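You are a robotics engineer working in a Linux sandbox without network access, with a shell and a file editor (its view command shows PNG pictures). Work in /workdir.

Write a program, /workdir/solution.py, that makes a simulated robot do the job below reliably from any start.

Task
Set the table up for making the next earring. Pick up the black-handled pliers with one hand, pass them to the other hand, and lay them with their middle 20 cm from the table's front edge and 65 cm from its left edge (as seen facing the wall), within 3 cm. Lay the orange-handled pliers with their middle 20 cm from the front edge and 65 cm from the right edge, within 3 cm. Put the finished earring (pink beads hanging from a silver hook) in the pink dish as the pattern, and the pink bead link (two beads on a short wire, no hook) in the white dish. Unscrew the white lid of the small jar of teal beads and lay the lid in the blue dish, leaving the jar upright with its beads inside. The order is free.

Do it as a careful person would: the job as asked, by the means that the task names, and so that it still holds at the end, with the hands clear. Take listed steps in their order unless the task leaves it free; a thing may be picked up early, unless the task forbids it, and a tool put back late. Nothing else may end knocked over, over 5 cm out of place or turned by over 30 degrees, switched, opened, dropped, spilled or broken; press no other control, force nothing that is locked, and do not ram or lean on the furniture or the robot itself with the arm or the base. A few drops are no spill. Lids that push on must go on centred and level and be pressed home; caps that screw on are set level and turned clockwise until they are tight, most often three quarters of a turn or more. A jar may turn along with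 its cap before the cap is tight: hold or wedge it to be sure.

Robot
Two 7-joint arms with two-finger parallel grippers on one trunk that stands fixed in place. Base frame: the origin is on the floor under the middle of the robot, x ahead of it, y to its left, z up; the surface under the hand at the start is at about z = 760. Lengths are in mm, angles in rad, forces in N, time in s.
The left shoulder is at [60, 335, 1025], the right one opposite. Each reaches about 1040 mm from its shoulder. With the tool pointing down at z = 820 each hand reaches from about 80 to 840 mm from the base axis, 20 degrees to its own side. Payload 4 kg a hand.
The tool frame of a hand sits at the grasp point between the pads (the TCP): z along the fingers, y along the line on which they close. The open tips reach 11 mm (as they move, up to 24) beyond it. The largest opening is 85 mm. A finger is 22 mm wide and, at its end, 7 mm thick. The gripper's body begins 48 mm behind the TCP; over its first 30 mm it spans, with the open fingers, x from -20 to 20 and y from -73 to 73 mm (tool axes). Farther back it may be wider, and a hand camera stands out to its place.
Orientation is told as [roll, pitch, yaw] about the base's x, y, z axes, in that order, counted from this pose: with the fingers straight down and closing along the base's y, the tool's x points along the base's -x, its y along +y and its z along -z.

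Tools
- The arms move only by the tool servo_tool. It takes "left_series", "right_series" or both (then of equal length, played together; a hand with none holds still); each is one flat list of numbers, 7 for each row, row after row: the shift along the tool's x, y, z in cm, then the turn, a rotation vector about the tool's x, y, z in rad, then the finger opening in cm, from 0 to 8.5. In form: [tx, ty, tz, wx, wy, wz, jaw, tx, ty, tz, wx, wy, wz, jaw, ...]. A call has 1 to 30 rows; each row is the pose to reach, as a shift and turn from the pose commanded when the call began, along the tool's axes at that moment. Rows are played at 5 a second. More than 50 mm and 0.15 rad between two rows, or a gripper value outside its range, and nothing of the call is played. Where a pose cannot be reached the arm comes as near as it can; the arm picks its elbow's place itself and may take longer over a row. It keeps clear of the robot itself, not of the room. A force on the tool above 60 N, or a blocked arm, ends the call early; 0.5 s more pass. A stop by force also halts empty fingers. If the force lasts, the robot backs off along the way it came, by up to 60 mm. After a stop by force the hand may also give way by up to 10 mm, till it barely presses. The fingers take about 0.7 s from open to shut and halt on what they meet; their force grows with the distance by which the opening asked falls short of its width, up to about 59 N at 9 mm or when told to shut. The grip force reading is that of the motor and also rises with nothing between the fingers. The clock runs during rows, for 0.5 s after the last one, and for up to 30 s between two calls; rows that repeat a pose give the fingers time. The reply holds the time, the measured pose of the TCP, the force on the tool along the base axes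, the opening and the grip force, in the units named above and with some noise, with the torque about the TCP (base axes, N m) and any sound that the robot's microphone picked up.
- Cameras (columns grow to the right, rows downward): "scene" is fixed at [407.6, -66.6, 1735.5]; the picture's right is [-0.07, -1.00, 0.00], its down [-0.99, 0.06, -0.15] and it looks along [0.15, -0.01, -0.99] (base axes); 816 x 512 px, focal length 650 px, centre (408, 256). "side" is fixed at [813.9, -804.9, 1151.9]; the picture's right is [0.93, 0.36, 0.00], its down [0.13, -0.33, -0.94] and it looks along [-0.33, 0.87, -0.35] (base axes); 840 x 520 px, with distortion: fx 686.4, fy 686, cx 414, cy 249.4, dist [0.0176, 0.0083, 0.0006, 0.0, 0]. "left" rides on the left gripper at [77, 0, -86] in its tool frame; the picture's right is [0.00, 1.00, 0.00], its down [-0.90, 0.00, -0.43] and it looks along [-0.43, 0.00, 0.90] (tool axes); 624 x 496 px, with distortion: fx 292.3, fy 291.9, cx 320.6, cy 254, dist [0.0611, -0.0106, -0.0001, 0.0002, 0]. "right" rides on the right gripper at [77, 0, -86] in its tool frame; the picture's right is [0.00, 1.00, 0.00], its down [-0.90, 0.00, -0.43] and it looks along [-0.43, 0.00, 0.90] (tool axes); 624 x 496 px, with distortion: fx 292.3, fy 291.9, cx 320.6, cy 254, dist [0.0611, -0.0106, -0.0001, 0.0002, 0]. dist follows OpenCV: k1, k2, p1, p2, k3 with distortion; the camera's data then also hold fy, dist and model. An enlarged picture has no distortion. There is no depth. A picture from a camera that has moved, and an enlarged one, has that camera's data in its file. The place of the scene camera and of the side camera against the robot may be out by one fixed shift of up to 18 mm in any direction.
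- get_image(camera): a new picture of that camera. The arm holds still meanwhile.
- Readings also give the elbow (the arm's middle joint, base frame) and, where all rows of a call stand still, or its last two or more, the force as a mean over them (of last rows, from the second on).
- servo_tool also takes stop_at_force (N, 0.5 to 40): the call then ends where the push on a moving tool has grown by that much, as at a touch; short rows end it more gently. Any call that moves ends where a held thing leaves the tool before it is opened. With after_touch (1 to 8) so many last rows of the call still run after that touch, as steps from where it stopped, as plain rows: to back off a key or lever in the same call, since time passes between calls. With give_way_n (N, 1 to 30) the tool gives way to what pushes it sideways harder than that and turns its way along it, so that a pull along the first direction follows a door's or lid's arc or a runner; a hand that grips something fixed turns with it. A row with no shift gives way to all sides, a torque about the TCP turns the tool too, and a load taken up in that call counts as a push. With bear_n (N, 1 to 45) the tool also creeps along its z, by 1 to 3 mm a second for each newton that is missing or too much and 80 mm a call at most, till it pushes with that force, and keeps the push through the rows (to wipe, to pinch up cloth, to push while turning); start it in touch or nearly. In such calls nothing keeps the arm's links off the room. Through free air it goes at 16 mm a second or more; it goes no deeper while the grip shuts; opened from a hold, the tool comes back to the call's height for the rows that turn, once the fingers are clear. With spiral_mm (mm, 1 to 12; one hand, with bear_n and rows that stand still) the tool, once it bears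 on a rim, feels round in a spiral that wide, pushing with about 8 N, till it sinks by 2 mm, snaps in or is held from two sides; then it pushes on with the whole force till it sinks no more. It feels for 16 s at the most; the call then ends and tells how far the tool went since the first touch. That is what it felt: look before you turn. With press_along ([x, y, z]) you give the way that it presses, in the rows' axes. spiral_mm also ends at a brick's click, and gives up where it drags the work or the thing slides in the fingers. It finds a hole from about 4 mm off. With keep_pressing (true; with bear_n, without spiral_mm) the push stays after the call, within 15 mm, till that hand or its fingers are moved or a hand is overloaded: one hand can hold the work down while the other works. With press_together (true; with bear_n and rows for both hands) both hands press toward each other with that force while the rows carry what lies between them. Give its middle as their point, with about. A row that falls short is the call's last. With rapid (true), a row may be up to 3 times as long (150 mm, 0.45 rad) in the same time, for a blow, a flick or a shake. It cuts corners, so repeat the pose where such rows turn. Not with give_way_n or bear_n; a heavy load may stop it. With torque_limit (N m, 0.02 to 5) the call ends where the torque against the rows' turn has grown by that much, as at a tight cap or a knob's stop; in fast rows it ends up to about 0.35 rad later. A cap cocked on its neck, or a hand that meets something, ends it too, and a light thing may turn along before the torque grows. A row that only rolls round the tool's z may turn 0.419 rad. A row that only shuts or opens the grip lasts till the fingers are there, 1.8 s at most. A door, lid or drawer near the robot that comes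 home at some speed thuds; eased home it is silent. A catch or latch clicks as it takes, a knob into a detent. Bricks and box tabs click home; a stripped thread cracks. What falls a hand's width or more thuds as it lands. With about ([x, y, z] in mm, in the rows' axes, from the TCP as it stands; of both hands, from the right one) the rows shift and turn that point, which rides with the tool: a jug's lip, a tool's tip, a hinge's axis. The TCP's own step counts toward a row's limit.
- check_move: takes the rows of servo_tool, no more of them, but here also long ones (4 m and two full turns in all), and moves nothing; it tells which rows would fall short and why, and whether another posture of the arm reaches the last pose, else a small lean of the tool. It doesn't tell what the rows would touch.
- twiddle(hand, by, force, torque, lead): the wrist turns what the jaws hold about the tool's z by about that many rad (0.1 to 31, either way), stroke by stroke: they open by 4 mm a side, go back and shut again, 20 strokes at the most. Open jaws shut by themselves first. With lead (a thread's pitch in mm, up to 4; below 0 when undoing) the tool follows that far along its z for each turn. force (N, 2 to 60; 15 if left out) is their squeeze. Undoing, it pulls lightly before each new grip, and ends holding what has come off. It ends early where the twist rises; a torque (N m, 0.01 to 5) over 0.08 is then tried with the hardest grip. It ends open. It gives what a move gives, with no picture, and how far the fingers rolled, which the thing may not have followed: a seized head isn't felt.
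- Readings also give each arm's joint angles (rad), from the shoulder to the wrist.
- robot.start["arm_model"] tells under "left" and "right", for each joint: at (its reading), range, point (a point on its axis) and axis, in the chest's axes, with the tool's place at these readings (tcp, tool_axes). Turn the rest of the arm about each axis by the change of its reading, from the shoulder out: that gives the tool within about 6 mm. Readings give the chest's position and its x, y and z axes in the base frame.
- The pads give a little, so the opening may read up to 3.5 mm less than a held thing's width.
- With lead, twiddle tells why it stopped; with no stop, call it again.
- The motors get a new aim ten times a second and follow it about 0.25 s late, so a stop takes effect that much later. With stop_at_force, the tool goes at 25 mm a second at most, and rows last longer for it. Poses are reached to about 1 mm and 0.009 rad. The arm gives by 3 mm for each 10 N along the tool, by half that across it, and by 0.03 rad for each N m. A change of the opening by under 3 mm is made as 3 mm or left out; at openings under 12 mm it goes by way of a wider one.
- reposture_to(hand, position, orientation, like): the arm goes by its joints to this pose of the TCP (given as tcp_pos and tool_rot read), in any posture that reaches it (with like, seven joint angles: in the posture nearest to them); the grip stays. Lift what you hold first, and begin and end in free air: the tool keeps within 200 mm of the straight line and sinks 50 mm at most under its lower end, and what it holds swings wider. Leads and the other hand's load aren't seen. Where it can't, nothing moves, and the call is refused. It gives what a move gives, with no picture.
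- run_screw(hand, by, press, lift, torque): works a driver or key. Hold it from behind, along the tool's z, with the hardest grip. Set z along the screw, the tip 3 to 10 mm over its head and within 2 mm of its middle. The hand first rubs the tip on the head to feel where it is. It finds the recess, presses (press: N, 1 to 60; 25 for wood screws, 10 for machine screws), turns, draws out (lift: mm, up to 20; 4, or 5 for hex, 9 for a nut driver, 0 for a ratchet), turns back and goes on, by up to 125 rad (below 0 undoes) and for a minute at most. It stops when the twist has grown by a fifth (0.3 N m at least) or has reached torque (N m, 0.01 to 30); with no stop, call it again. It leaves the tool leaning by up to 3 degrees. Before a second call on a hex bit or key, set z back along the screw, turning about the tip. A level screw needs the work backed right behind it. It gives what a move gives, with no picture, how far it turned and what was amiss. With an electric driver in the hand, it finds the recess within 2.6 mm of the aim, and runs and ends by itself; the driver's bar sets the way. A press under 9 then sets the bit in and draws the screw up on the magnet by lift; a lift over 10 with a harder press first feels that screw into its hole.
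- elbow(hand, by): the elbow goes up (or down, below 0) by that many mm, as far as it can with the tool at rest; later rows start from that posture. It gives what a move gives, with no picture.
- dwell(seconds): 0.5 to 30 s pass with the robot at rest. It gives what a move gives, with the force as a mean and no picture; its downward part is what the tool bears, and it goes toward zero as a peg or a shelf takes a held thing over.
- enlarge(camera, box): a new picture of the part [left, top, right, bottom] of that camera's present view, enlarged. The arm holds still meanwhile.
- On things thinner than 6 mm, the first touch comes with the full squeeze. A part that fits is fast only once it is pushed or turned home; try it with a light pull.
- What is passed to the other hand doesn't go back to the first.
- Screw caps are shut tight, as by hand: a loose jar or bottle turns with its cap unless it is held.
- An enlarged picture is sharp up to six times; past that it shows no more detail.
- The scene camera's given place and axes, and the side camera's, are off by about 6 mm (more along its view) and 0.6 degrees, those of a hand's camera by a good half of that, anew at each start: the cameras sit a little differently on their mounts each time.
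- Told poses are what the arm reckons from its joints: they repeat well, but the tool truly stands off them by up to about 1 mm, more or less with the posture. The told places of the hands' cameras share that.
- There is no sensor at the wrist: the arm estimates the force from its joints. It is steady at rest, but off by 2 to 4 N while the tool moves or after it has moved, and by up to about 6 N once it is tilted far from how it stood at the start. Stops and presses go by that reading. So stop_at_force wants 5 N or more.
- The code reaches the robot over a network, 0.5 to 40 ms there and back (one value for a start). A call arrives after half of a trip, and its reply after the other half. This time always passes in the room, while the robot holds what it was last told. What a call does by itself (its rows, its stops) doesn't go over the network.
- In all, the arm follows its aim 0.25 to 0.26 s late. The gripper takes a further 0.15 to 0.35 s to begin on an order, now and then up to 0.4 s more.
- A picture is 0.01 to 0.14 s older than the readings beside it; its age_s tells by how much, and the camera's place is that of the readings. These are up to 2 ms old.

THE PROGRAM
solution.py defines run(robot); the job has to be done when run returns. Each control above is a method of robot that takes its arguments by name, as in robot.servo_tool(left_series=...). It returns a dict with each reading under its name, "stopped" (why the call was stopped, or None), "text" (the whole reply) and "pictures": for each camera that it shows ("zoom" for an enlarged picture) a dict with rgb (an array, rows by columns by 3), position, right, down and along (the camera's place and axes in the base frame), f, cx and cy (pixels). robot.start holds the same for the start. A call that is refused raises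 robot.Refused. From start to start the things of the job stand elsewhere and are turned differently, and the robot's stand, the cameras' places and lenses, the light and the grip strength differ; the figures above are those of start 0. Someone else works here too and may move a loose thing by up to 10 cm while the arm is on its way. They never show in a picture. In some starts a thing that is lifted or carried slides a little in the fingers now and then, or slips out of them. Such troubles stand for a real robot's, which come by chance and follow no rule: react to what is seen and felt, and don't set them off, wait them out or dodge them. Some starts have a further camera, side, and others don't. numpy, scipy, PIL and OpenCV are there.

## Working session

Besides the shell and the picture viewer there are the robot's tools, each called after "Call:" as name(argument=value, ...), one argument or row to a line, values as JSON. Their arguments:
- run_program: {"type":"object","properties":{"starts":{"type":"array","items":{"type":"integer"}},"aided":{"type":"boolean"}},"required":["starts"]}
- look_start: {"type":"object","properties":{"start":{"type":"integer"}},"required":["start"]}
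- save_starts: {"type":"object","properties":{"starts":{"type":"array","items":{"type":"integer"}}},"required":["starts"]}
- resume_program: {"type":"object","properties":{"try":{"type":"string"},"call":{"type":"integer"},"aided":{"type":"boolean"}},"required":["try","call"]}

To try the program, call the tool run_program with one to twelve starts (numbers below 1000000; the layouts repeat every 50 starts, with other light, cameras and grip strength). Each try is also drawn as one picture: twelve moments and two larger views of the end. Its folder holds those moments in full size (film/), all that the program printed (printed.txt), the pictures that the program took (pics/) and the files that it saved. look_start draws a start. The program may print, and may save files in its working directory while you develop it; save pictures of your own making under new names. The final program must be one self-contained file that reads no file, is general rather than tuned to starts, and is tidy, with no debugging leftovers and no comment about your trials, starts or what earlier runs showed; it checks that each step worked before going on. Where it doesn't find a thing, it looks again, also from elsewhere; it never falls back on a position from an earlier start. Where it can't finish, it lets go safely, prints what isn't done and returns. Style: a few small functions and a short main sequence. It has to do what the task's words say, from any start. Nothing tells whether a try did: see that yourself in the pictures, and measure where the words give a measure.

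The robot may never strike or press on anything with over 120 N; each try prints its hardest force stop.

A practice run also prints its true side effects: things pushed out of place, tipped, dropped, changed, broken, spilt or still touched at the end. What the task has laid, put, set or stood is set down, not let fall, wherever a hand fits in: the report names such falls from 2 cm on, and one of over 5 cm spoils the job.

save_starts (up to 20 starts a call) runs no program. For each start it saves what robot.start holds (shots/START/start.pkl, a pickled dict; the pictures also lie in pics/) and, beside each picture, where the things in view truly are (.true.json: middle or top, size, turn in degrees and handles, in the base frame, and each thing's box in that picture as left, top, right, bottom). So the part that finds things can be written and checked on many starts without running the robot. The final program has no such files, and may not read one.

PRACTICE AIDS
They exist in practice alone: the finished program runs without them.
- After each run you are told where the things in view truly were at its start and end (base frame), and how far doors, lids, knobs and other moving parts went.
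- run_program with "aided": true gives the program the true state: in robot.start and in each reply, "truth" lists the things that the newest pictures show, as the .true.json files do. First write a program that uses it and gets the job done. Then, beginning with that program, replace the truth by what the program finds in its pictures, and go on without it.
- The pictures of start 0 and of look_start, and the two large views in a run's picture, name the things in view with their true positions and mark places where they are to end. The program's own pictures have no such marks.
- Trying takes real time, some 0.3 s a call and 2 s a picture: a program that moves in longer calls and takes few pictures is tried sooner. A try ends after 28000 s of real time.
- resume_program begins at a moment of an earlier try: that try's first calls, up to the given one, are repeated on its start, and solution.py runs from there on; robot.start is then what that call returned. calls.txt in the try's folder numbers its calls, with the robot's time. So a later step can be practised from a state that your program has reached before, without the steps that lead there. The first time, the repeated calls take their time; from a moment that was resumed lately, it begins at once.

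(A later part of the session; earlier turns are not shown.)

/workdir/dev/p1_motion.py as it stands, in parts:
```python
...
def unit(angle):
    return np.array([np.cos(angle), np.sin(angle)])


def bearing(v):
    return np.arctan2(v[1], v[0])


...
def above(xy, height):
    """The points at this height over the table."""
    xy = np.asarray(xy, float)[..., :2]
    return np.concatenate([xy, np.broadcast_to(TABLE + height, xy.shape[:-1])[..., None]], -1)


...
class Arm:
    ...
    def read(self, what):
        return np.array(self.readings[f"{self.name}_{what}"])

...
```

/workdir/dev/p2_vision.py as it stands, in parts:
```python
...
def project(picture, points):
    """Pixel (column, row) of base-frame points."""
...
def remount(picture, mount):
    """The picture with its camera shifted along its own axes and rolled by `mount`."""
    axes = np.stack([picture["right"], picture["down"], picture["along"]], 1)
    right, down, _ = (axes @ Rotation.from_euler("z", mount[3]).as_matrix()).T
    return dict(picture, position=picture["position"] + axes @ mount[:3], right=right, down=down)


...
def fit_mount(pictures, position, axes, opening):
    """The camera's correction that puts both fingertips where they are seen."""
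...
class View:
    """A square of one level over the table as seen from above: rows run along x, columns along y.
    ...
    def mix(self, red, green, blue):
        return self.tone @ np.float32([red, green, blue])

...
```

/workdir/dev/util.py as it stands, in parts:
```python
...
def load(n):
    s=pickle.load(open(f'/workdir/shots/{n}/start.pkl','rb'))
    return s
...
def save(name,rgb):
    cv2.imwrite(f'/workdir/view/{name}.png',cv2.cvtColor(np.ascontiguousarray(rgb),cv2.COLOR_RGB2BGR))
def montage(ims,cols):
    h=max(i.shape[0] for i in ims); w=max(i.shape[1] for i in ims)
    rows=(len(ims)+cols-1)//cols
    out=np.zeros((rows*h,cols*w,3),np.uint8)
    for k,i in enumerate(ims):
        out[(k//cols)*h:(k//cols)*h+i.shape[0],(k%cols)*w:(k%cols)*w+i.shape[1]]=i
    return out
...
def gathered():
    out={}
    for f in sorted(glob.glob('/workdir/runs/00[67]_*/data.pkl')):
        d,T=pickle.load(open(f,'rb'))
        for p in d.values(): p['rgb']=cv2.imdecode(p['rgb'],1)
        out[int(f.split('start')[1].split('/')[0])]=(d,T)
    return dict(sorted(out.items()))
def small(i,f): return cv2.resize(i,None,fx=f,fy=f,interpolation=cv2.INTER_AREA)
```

View /workdir/view/a.png

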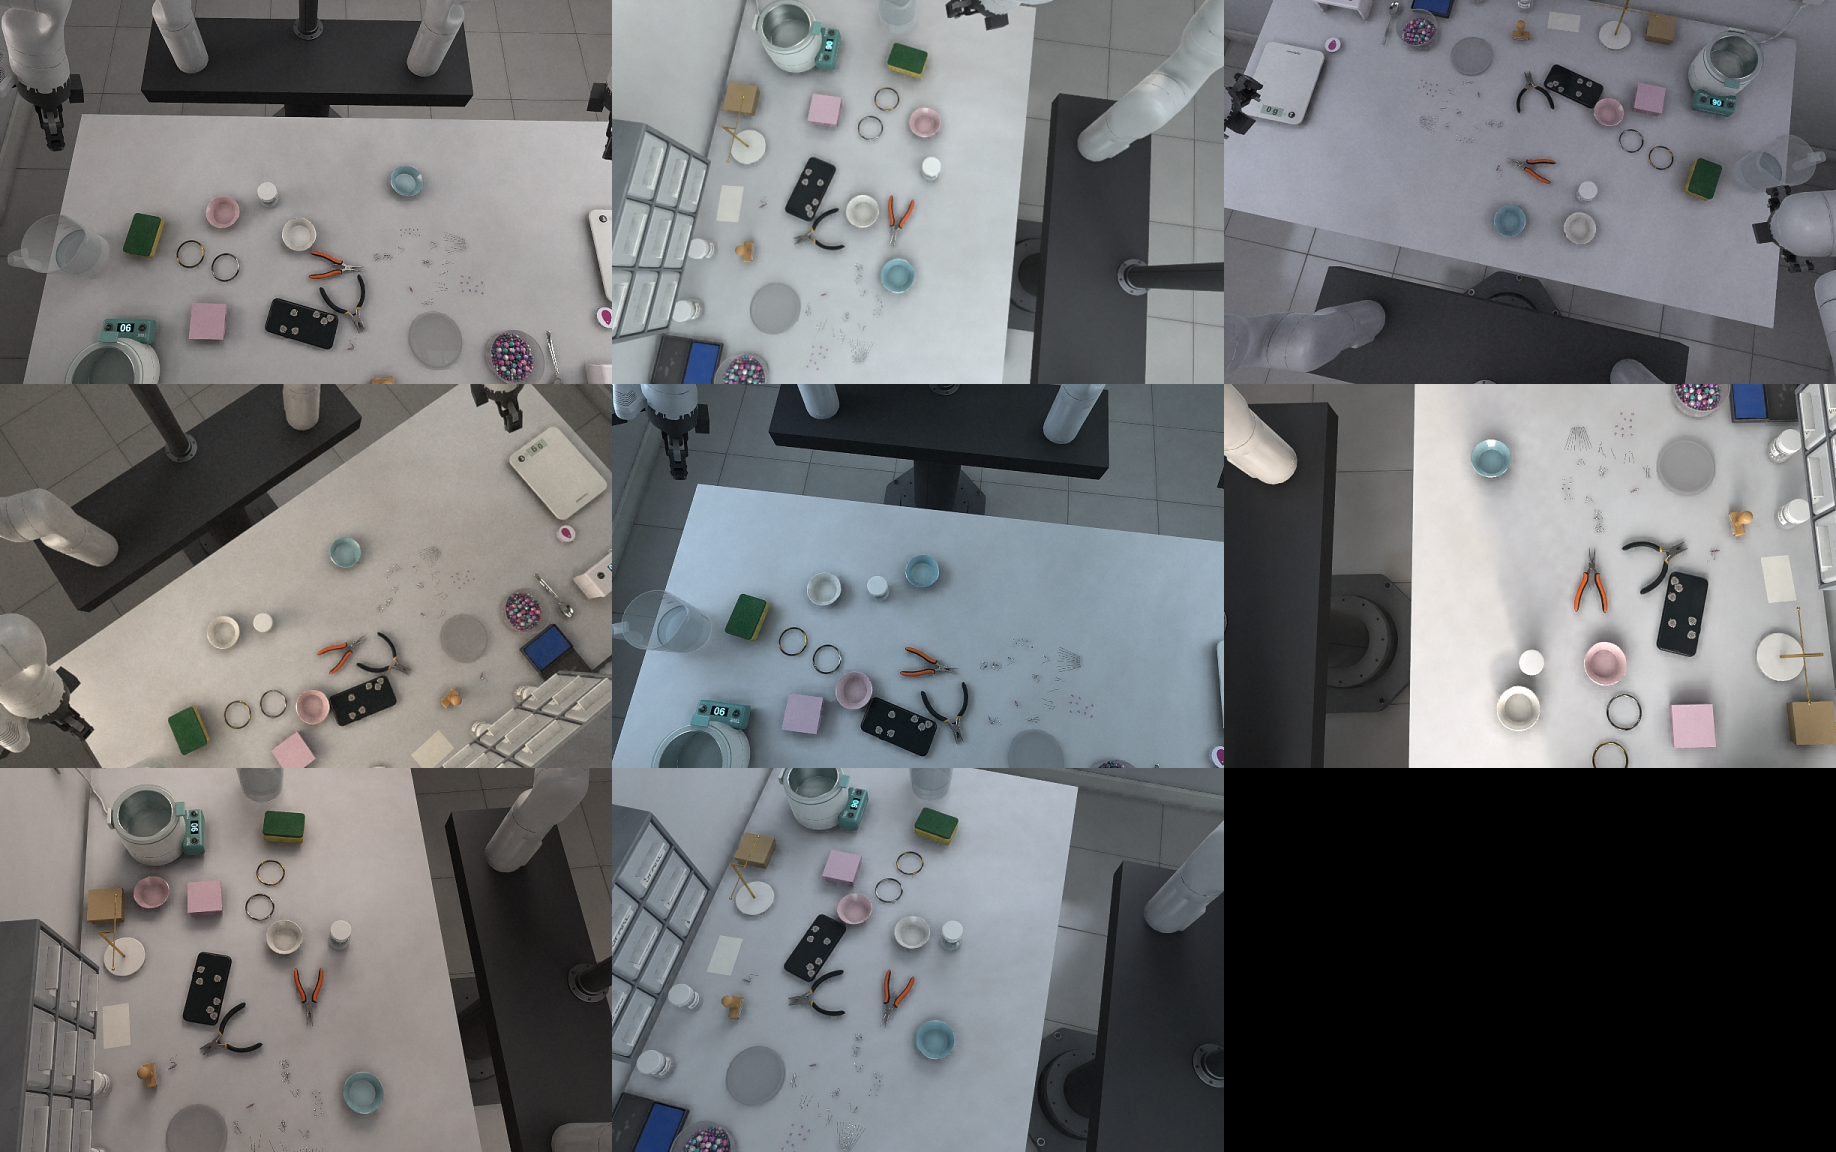

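View /workdir/view/b.png

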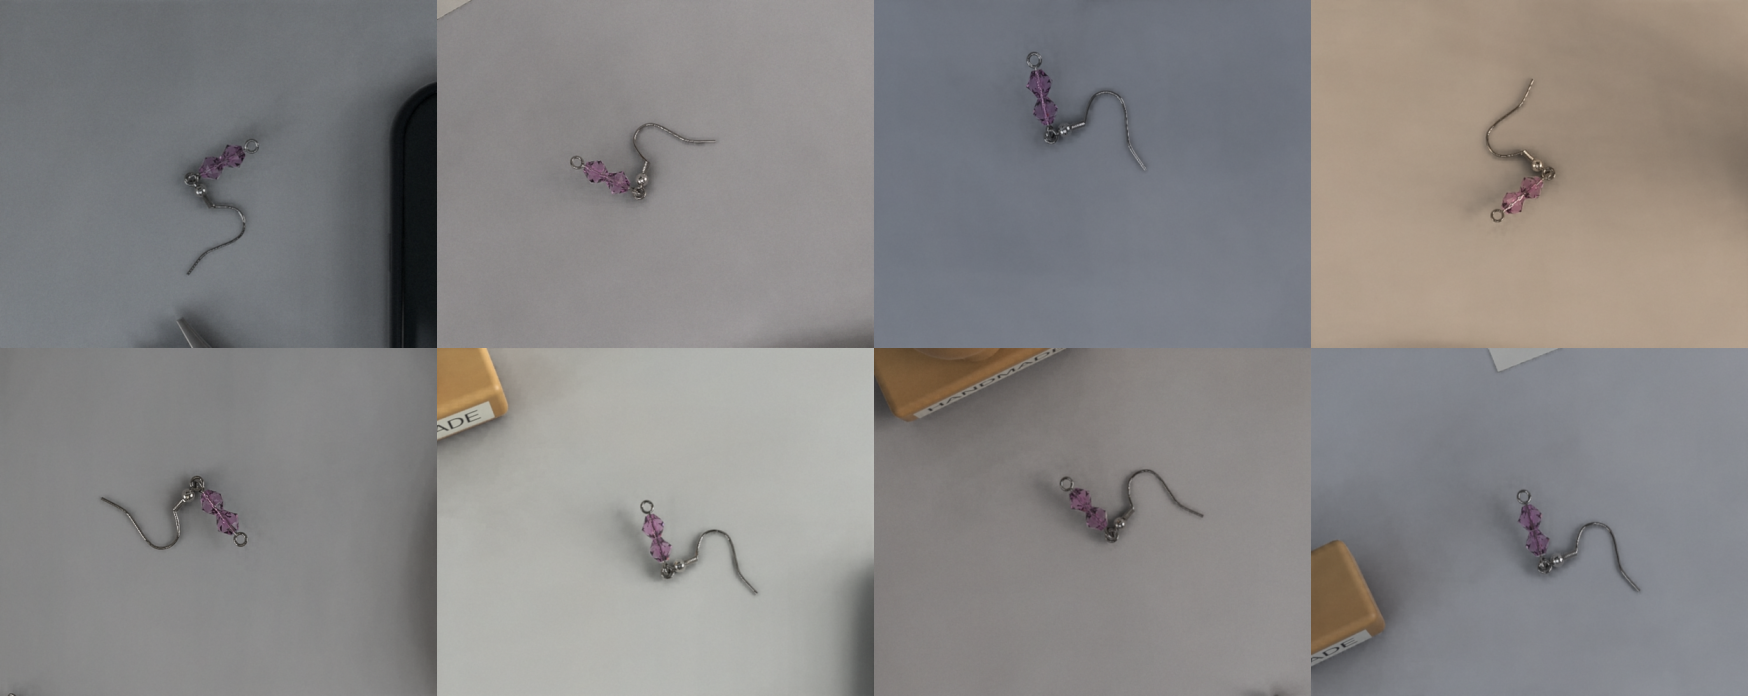

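View /workdir/view/c.png

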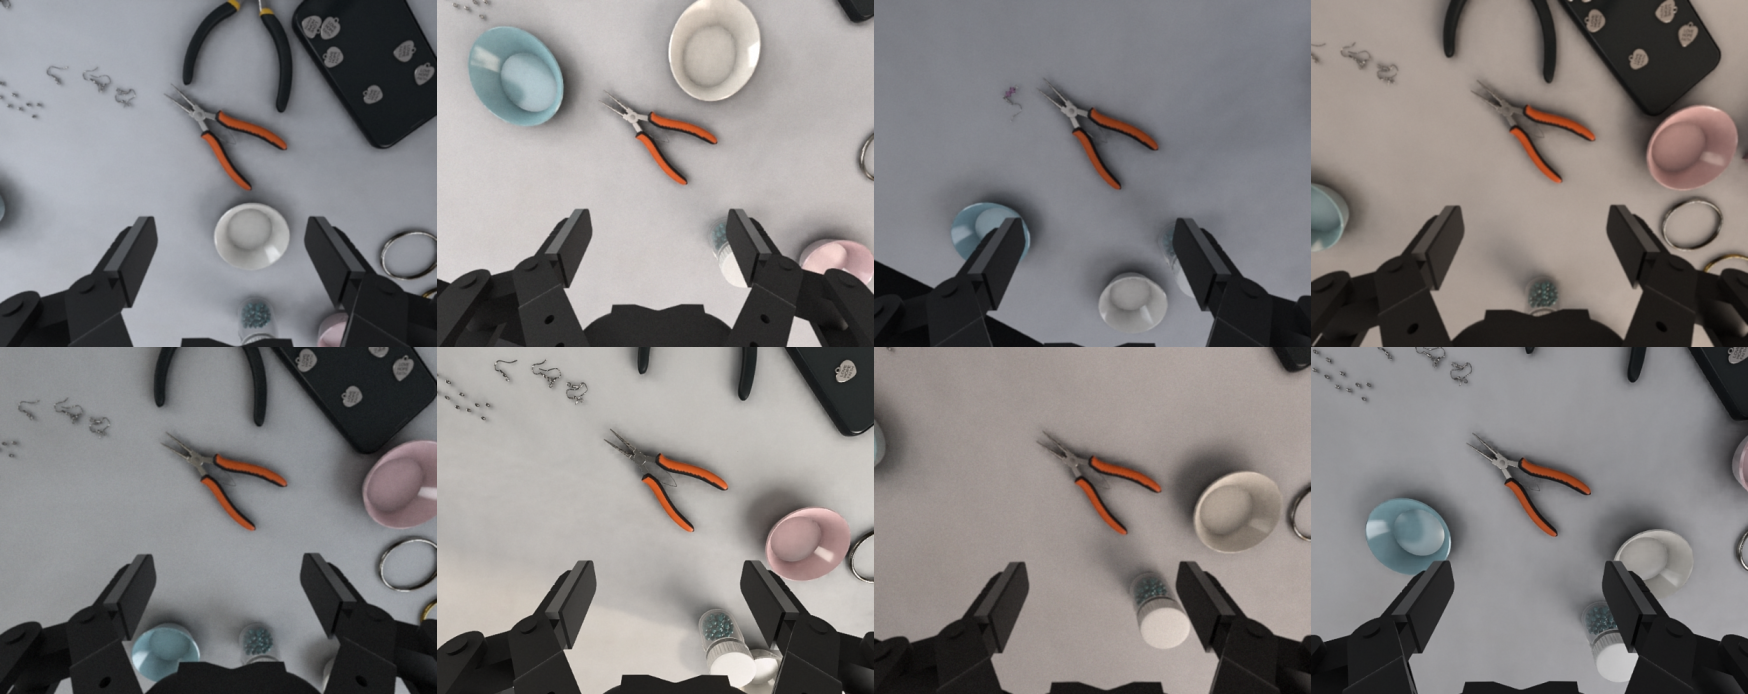

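```bash
cd /workdir/dev; cat > lay.py <<'E'
from util import *
import glob,os
def layouts():
    """name -> list of truth dicts for layouts 0..39, merged over cameras"""
    out={}
    for n in range(40):
        T={}
        for f in glob.glob(f'/workdir/shots/{n}/pics/*.true.json'):
            for t in json.load(open(f))['things']:
                if not any(t.get('centre')==x.get('centre') for x in T.get(t['name'],[])): T.setdefault(t['name'],[]).append(t)
        out[n]=T
    for n,(d,T) in gathered().items():
        for k,v in T.items():
            if len(v)>len(out[n].get(k,[])): out[n][k]=v
    return out
E
python -c "
from lay import *
L=layouts(); pickle.dump(L,open('layouts.pkl','wb'))
seen={}
for n,T in L.items():
    top=np.array(T['work table'][0]['top'])
    for k,v in T.items():
        for t in v:
            if 'centre' in t and 'size' in t and t['size'][-1]>15 and k!='sorting dish': seen.setdefault((k,tuple((np.array(t['centre'])-top).astype(int))),t)
for (k,c),t in sorted(seen.items()): print(k,c,t['size'],t.get('yaw'))
print([ (n,tuple((np.array(T['bead earring'][0]['centre'])-T['work table'][0]['top'])[:2].astype(int).tolist()),T['bead earring'][0]['yaw']) for n,T in L.items() if 'bead earring' in T])
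G=gathered()
save('a',montage([small(d[k]['rgb'],.6) for k in ('park_left','park_right','corner_right') for n,(d,T) in list(G.items())[::2]],4))
" | sed 's/np.int64//g'
```

```text
gift box ((120), (-360), (13)) [70.0, 70.0, 26.0] -90.0
kitchen scale ((-40), (620), (9)) [170.0, 220.0, 18.0] -90.0
rubber stamp ((240), (20), (33)) [48.0, 25.0, 67.0] -82.0
teal bead jar ((-170), (-240), (29)) [46.0, 46.0, 58.0] -90.0
water jug ((-20), (-675), (72)) [173.0, 120.0, 145.0] -70.0
[(1, (163, -37), 107.0), (2, (229, -109), -133.0), (3, (-117, 176), -166.0), (4, (-128, 26), 0.0), (5, (-160, -8), 169.0), (6, (-98, -21), -137.0), (7, (260, 115), -48.0), (8, (34, 45), -105.0), (10, (-132, 190), 33.0), (11, (91, 54), 35.0), (12, (-120, 1), 169.0), (15, (-25, -75), 82.0), (16, (184, -42), -169.0), (19, (191, -6), -147.0), (20, (103, 29), 129.0), (22, (12, 62), 136.0), (23, (234, -52), -174.0), (24, (-100, -171), 127.0), (25, (27, -167), -24.0), (26, (38, -182), 163.0), (27, (13, -153), -18.0), (28, (-130, 187), 109.0), (30, (129, 47), 142.0), (31, (109, 32), 135.0), (32, (22, 39), 121.0), (33, (-123, 123), 57.0), (35, (-112, -108), 177.0), (36, (147, 26), 115.0), (38, (-36, -55), -135.0), (39, (-125, 106), -131.0)]
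```

View /workdir/view/a.png

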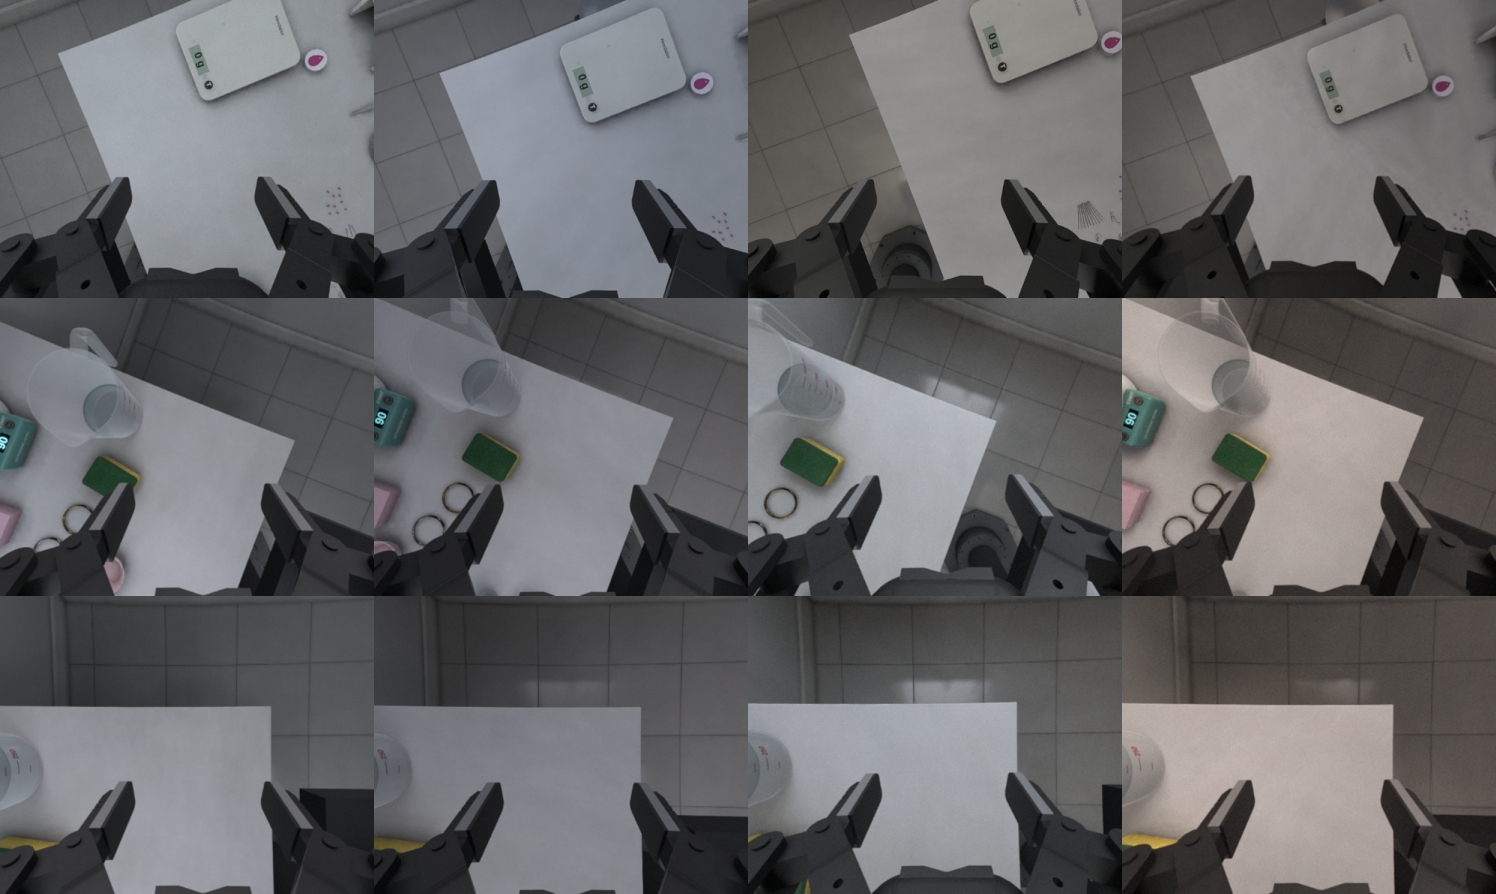

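```bash
cd /workdir/dev; python - <<'E'
from util import *
PAD_CORNER=4.
exec(open('p1_motion.py').read()+open('p2_vision.py').read())
G=gathered(); ims=[]
for n in (5,16):
    d,T=G[n]
    for key,nm,h in (('orange','round-nose pliers handle','right'),('black','flat-nose pliers handle','left')):
        f={s:d['finger_%s%d'%(h,s)] for s in (-1,1)}; M=fit_mount(f,f[1]['tcp'],f[1]['axes'],f[1]['opening'])
        p=remount(d[key+'_z'],M); piv=np.array(T[nm][0]['pivot'][:2],float); yaw=np.radians(90 if key=='orange' else 25)
        u,v=np.meshgrid(np.arange(-105,50,.2),np.arange(60,-60,-.2))
        xy=piv+u[...,None]*unit(yaw)+v[...,None]*unit(yaw+np.pi/2)
        im=cv2.remap(p['rgb'],project(p,above(xy,8)).astype(np.float32),None,cv2.INTER_LINEAR)
        for a in range(-100,50,10):
            for b in range(-50,60,10): cv2.circle(im,(int((a+105)*5),int((60-b)*5)),2 if a or b else 4,(0,255,0) if a%50 and b else (255,0,0),-1)
        ims.append(im)
save('a',montage(ims,2))
E
```

```text
(no output)
```

View /workdir/view/a.png

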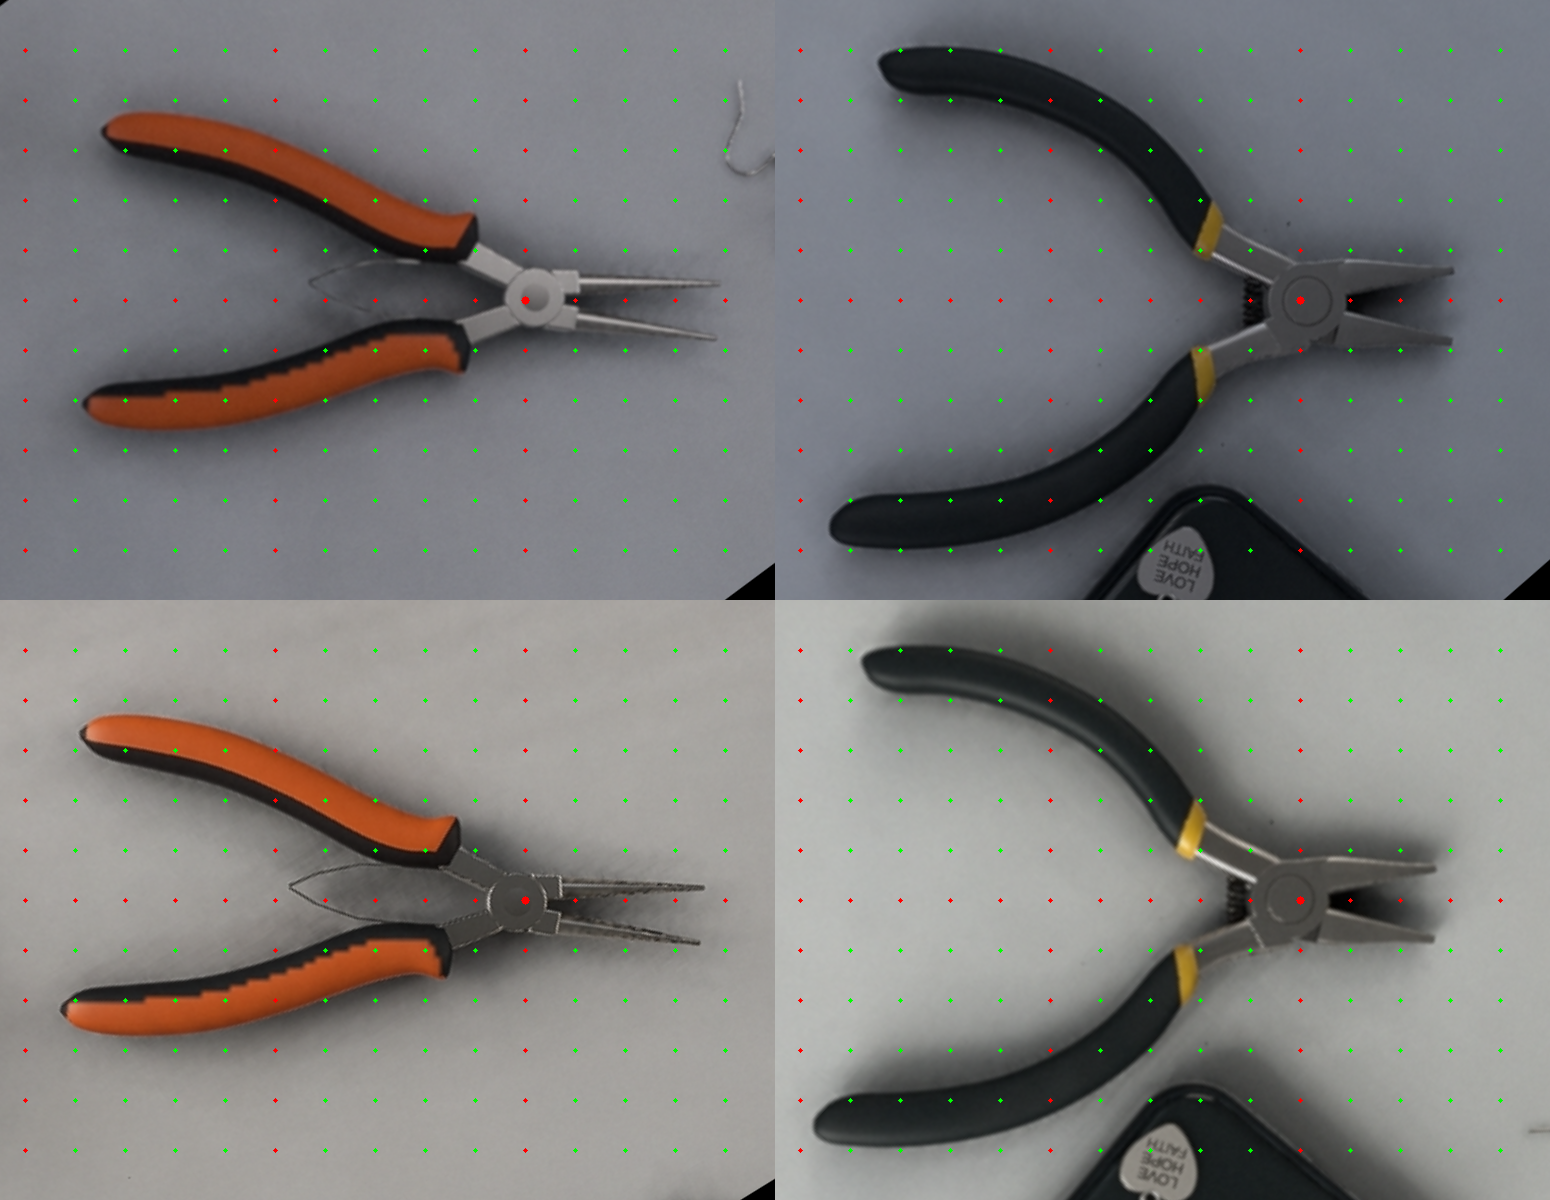

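```bash
cd /workdir/dev; python - <<'E'
from util import *
PAD_CORNER=4.
exec(open('p1_motion.py').read()+open('p2_vision.py').read())
G=gathered(); ims=[]
for n,key in ((1,'earring'),(2,'earring'),(5,'earring'),(16,'earring'),(7,'earring'),(7,'link')):
    d,T=G[n]; h='left'
    f={s:d['finger_%s%d'%(h,s)] for s in (-1,1)}; M=fit_mount(f,f[1]['tcp'],f[1]['axes'],f[1]['opening'])
    t=T['bead drop' if key=='earring' else 'bead link'][0]
    p=remount(d[key+'_z'],M); v=View(p,np.array(t['centre'],float),25,.1,3); m=ndimage.binary_opening(v.mix(.5,-1,.5)>.12,iterations=3)
    c=v.xy[m].mean(0); w,e=np.linalg.eigh(np.cov(v.xy[m].T)); yaw=bearing(e[:,1])
    if (np.array(t['centre'][:2])-c)@unit(yaw)<0: yaw+=np.pi
    print(n,key,np.round(c-t['centre'][:2],1),np.degrees(yaw).round(),t['yaw'],m.sum()/100,np.sqrt(w).round(2))
    u,vv=np.meshgrid(np.arange(-15,20,.07),np.arange(32,-10,-.07))
    xy=c+u[...,None]*unit(yaw)+vv[...,None]*unit(yaw+np.pi/2)
    im=cv2.remap(p['rgb'],project(p,above(xy,2)).astype(np.float32),None,cv2.INTER_LINEAR)
    for a in range(-10,20,5):
        for b in range(-5,32,5): cv2.circle(im,(int((a+15)/.07),int((32-b)/.07)),2,(0,255,0) if a and b else (255,0,0),-1)
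    ims.append(im)
save('a',montage(ims,3))
E
```

```text
Traceback (most recent call last):
  File "<stdin>", line 12, in <module>
KeyError: 'yaw'
```

View /workdir/view/a.png

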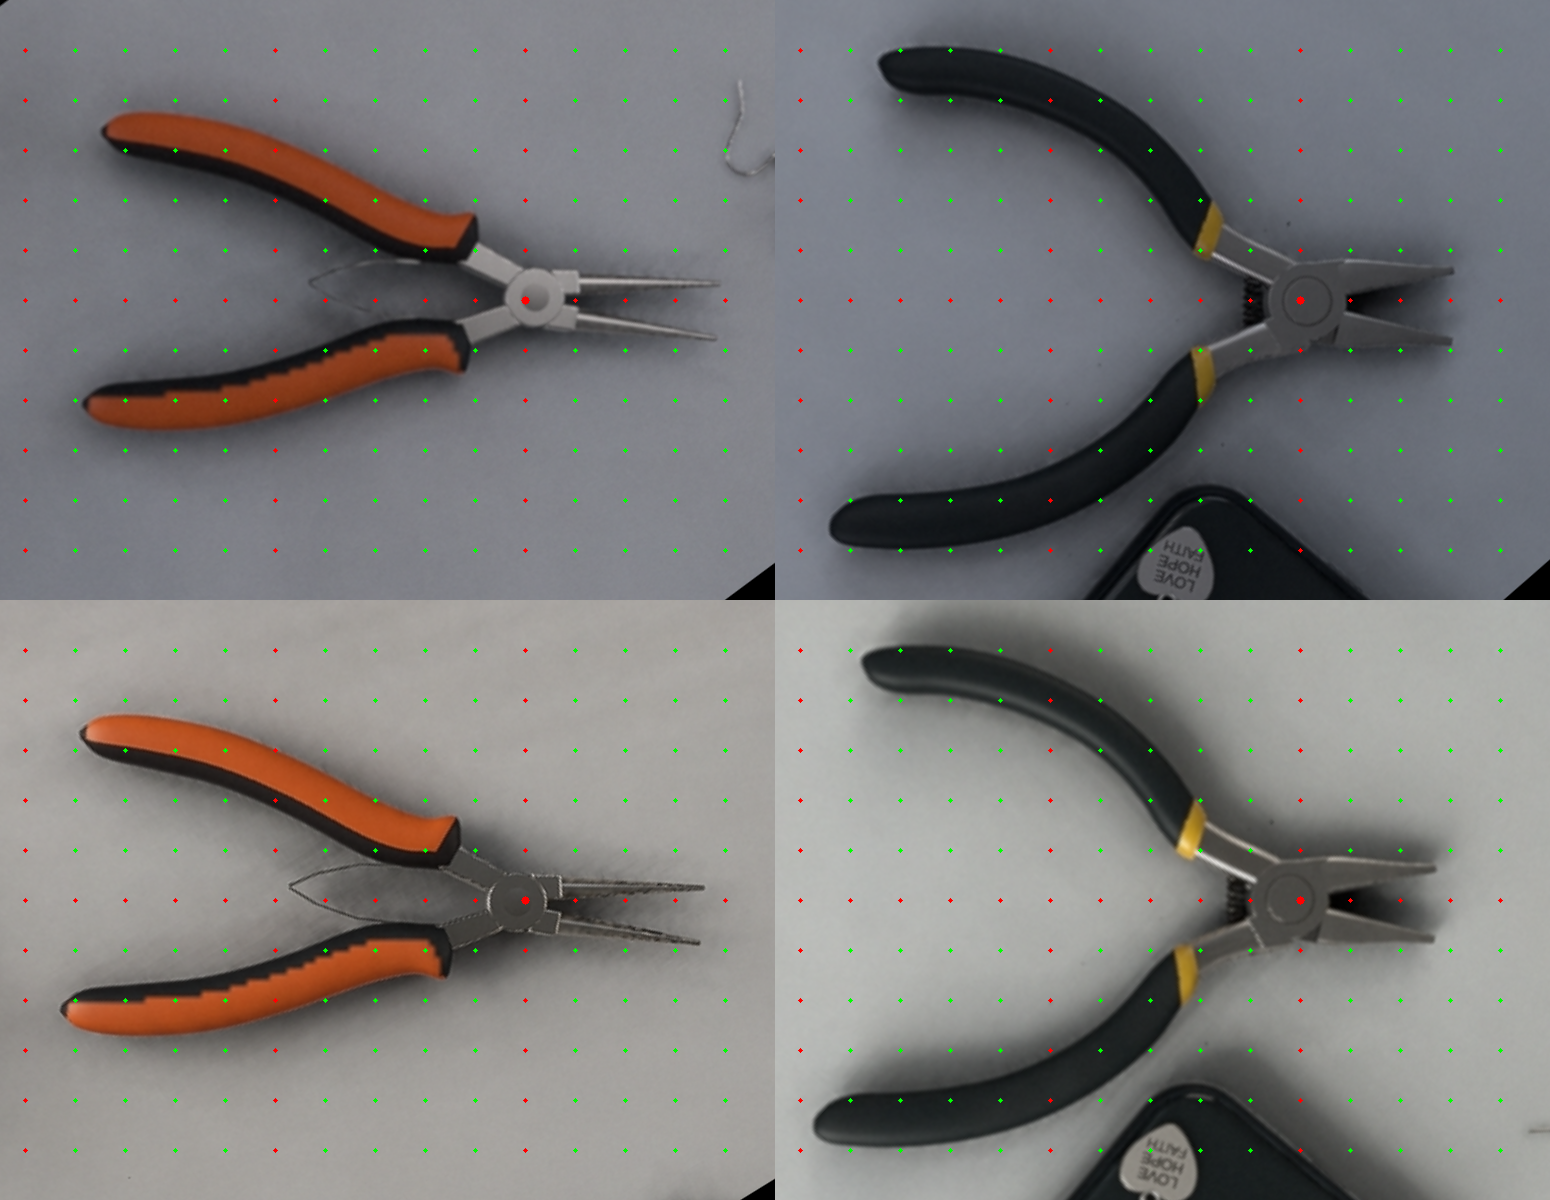

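```bash
cd /workdir/dev; python - <<'E'
from util import *
PAD_CORNER=4.
exec(open('p1_motion.py').read()+open('p2_vision.py').read())
G=gathered(); ims=[]
for n,key in ((1,'earring'),(2,'earring'),(5,'earring'),(16,'earring'),(7,'earring'),(7,'link')):
    d,T=G[n]; h='left'
    f={s:d['finger_%s%d'%(h,s)] for s in (-1,1)}; M=fit_mount(f,f[1]['tcp'],f[1]['axes'],f[1]['opening'])
    t=T['bead earring' if key=='earring' else 'bead link'][0]
    p=remount(d[key+'_z'],M); v=View(p,np.array(t['centre'],float),25,.1,3); m=ndimage.binary_opening(v.mix(.5,-1,.5)>.12,iterations=3)
    c=v.xy[m].mean(0); w,e=np.linalg.eigh(np.cov(v.xy[m].T)); yaw=bearing(e[:,1])
    if (np.array(t['centre'][:2])-c)@unit(yaw)<0: yaw+=np.pi
    print(n,key,np.round(c-t['centre'][:2],1),np.degrees(yaw).round(),t.get('yaw'),m.sum()/100,np.sqrt(w).round(2))
    u,vv=np.meshgrid(np.arange(-15,20,.08),np.arange(32,-10,-.08))
    xy=c+u[...,None]*unit(yaw)+vv[...,None]*unit(yaw+np.pi/2)
    im=cv2.remap(p['rgb'],project(p,above(xy,2)).astype(np.float32),None,cv2.INTER_LINEAR)
    for a in range(-10,20,5):
        for b in range(-5,32,5): cv2.circle(im,(int((a+15)/.08),int((32-b)/.08)),2,(0,255,0) if a and b else (255,0,0),-1)
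    ims.append(im)
save('b',montage(ims,3))
E
```

```text
1 earring [  9.1 -10.5] 100.0 107.0 40.5 [1.15 3.14]
2 earring [ 5.9 13.2] -143.0 -133.0 44.04 [1.21 3.25]
5 earring [15.7  4.5] 163.0 169.0 42.29 [1.18 3.2 ]
16 earring [10.2  8.6] -176.0 -169.0 42.23 [1.16 3.28]
7 earring [-14.1   6.1] 304.0 -48.0 37.67 [1.23 3.07]
7 link [0.  1.6] -157.0 114.0 38.87 [1.15 3.12]
```

View /workdir/view/b.png

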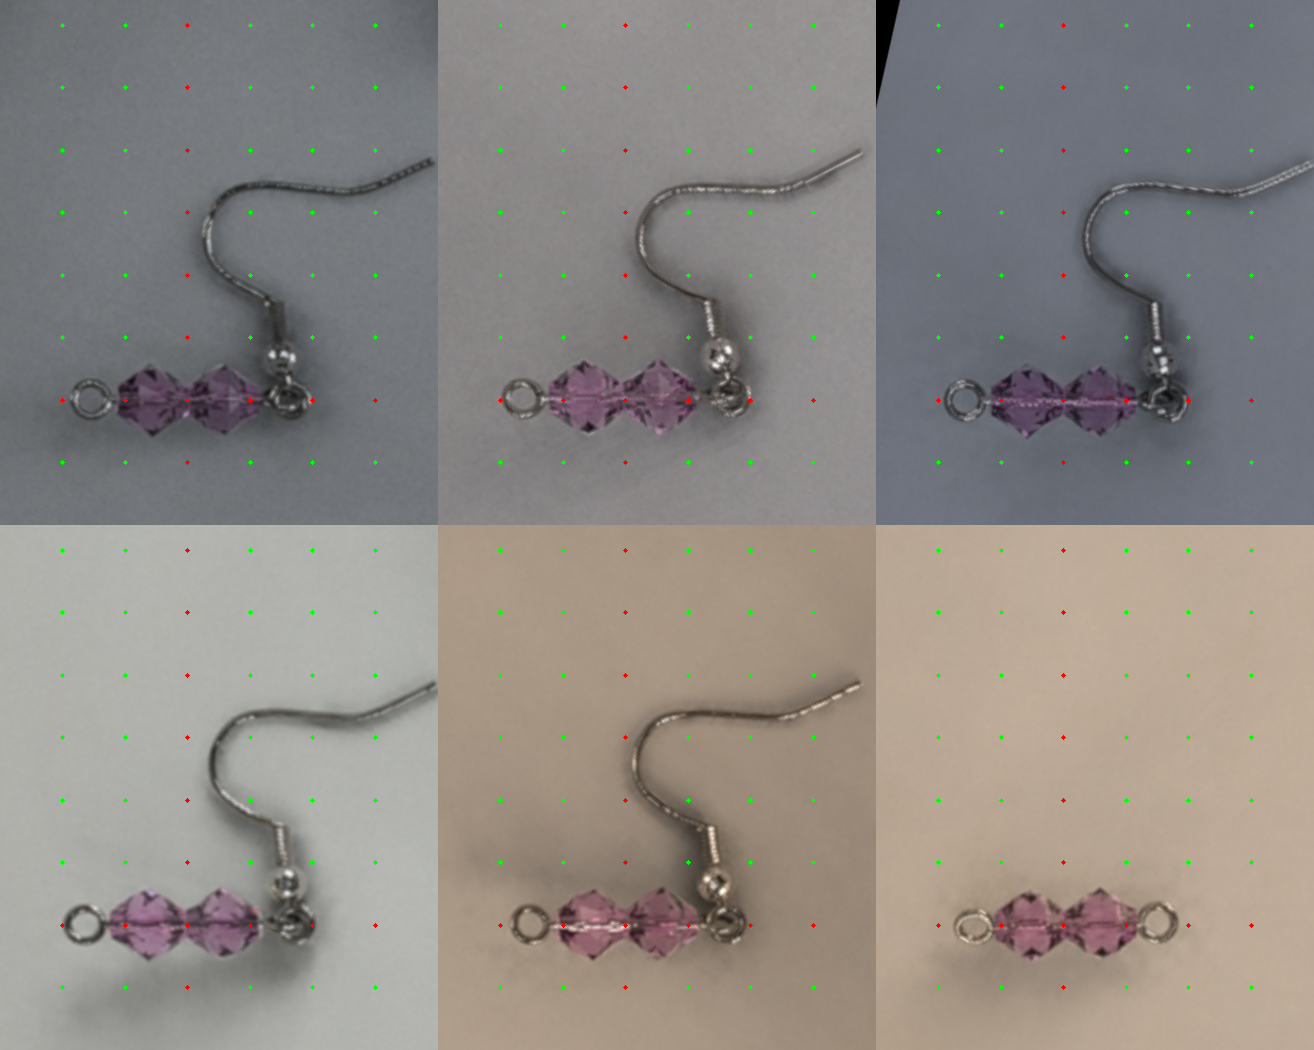

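```bash
cd /workdir/dev; python - <<'E'
from util import *
PAD_CORNER=4.
exec(open('p1_motion.py').read()+open('p2_vision.py').read())
G=gathered(); ims=[]
for n in (2,5,19,16):
    d,T=G[n]; top=np.array(T['work table'][0]['top'])
    v=View(d['scene'],top[:2]+[300,-250],250,1,0)
    im=np.clip(np.exp(v.tone)*150,0,255).astype(np.uint8)[::-1,::-1].copy()
    for a in range(0,501,50):
        for b in range(0,501,50): cv2.circle(im,(b,a),2,(255,0,0) if a==250 or b==250 else (0,255,0),-1)
    print(n,(d['scene']['position']-top).round())
    ims.append(im)
save('a',montage(ims,4))
E
```

```text
2 [-171.   28. 1026.]
5 [-391. -132.  961.]
19 [ -69.  148. 1042.]
16 [-168. -256. 1016.]
```

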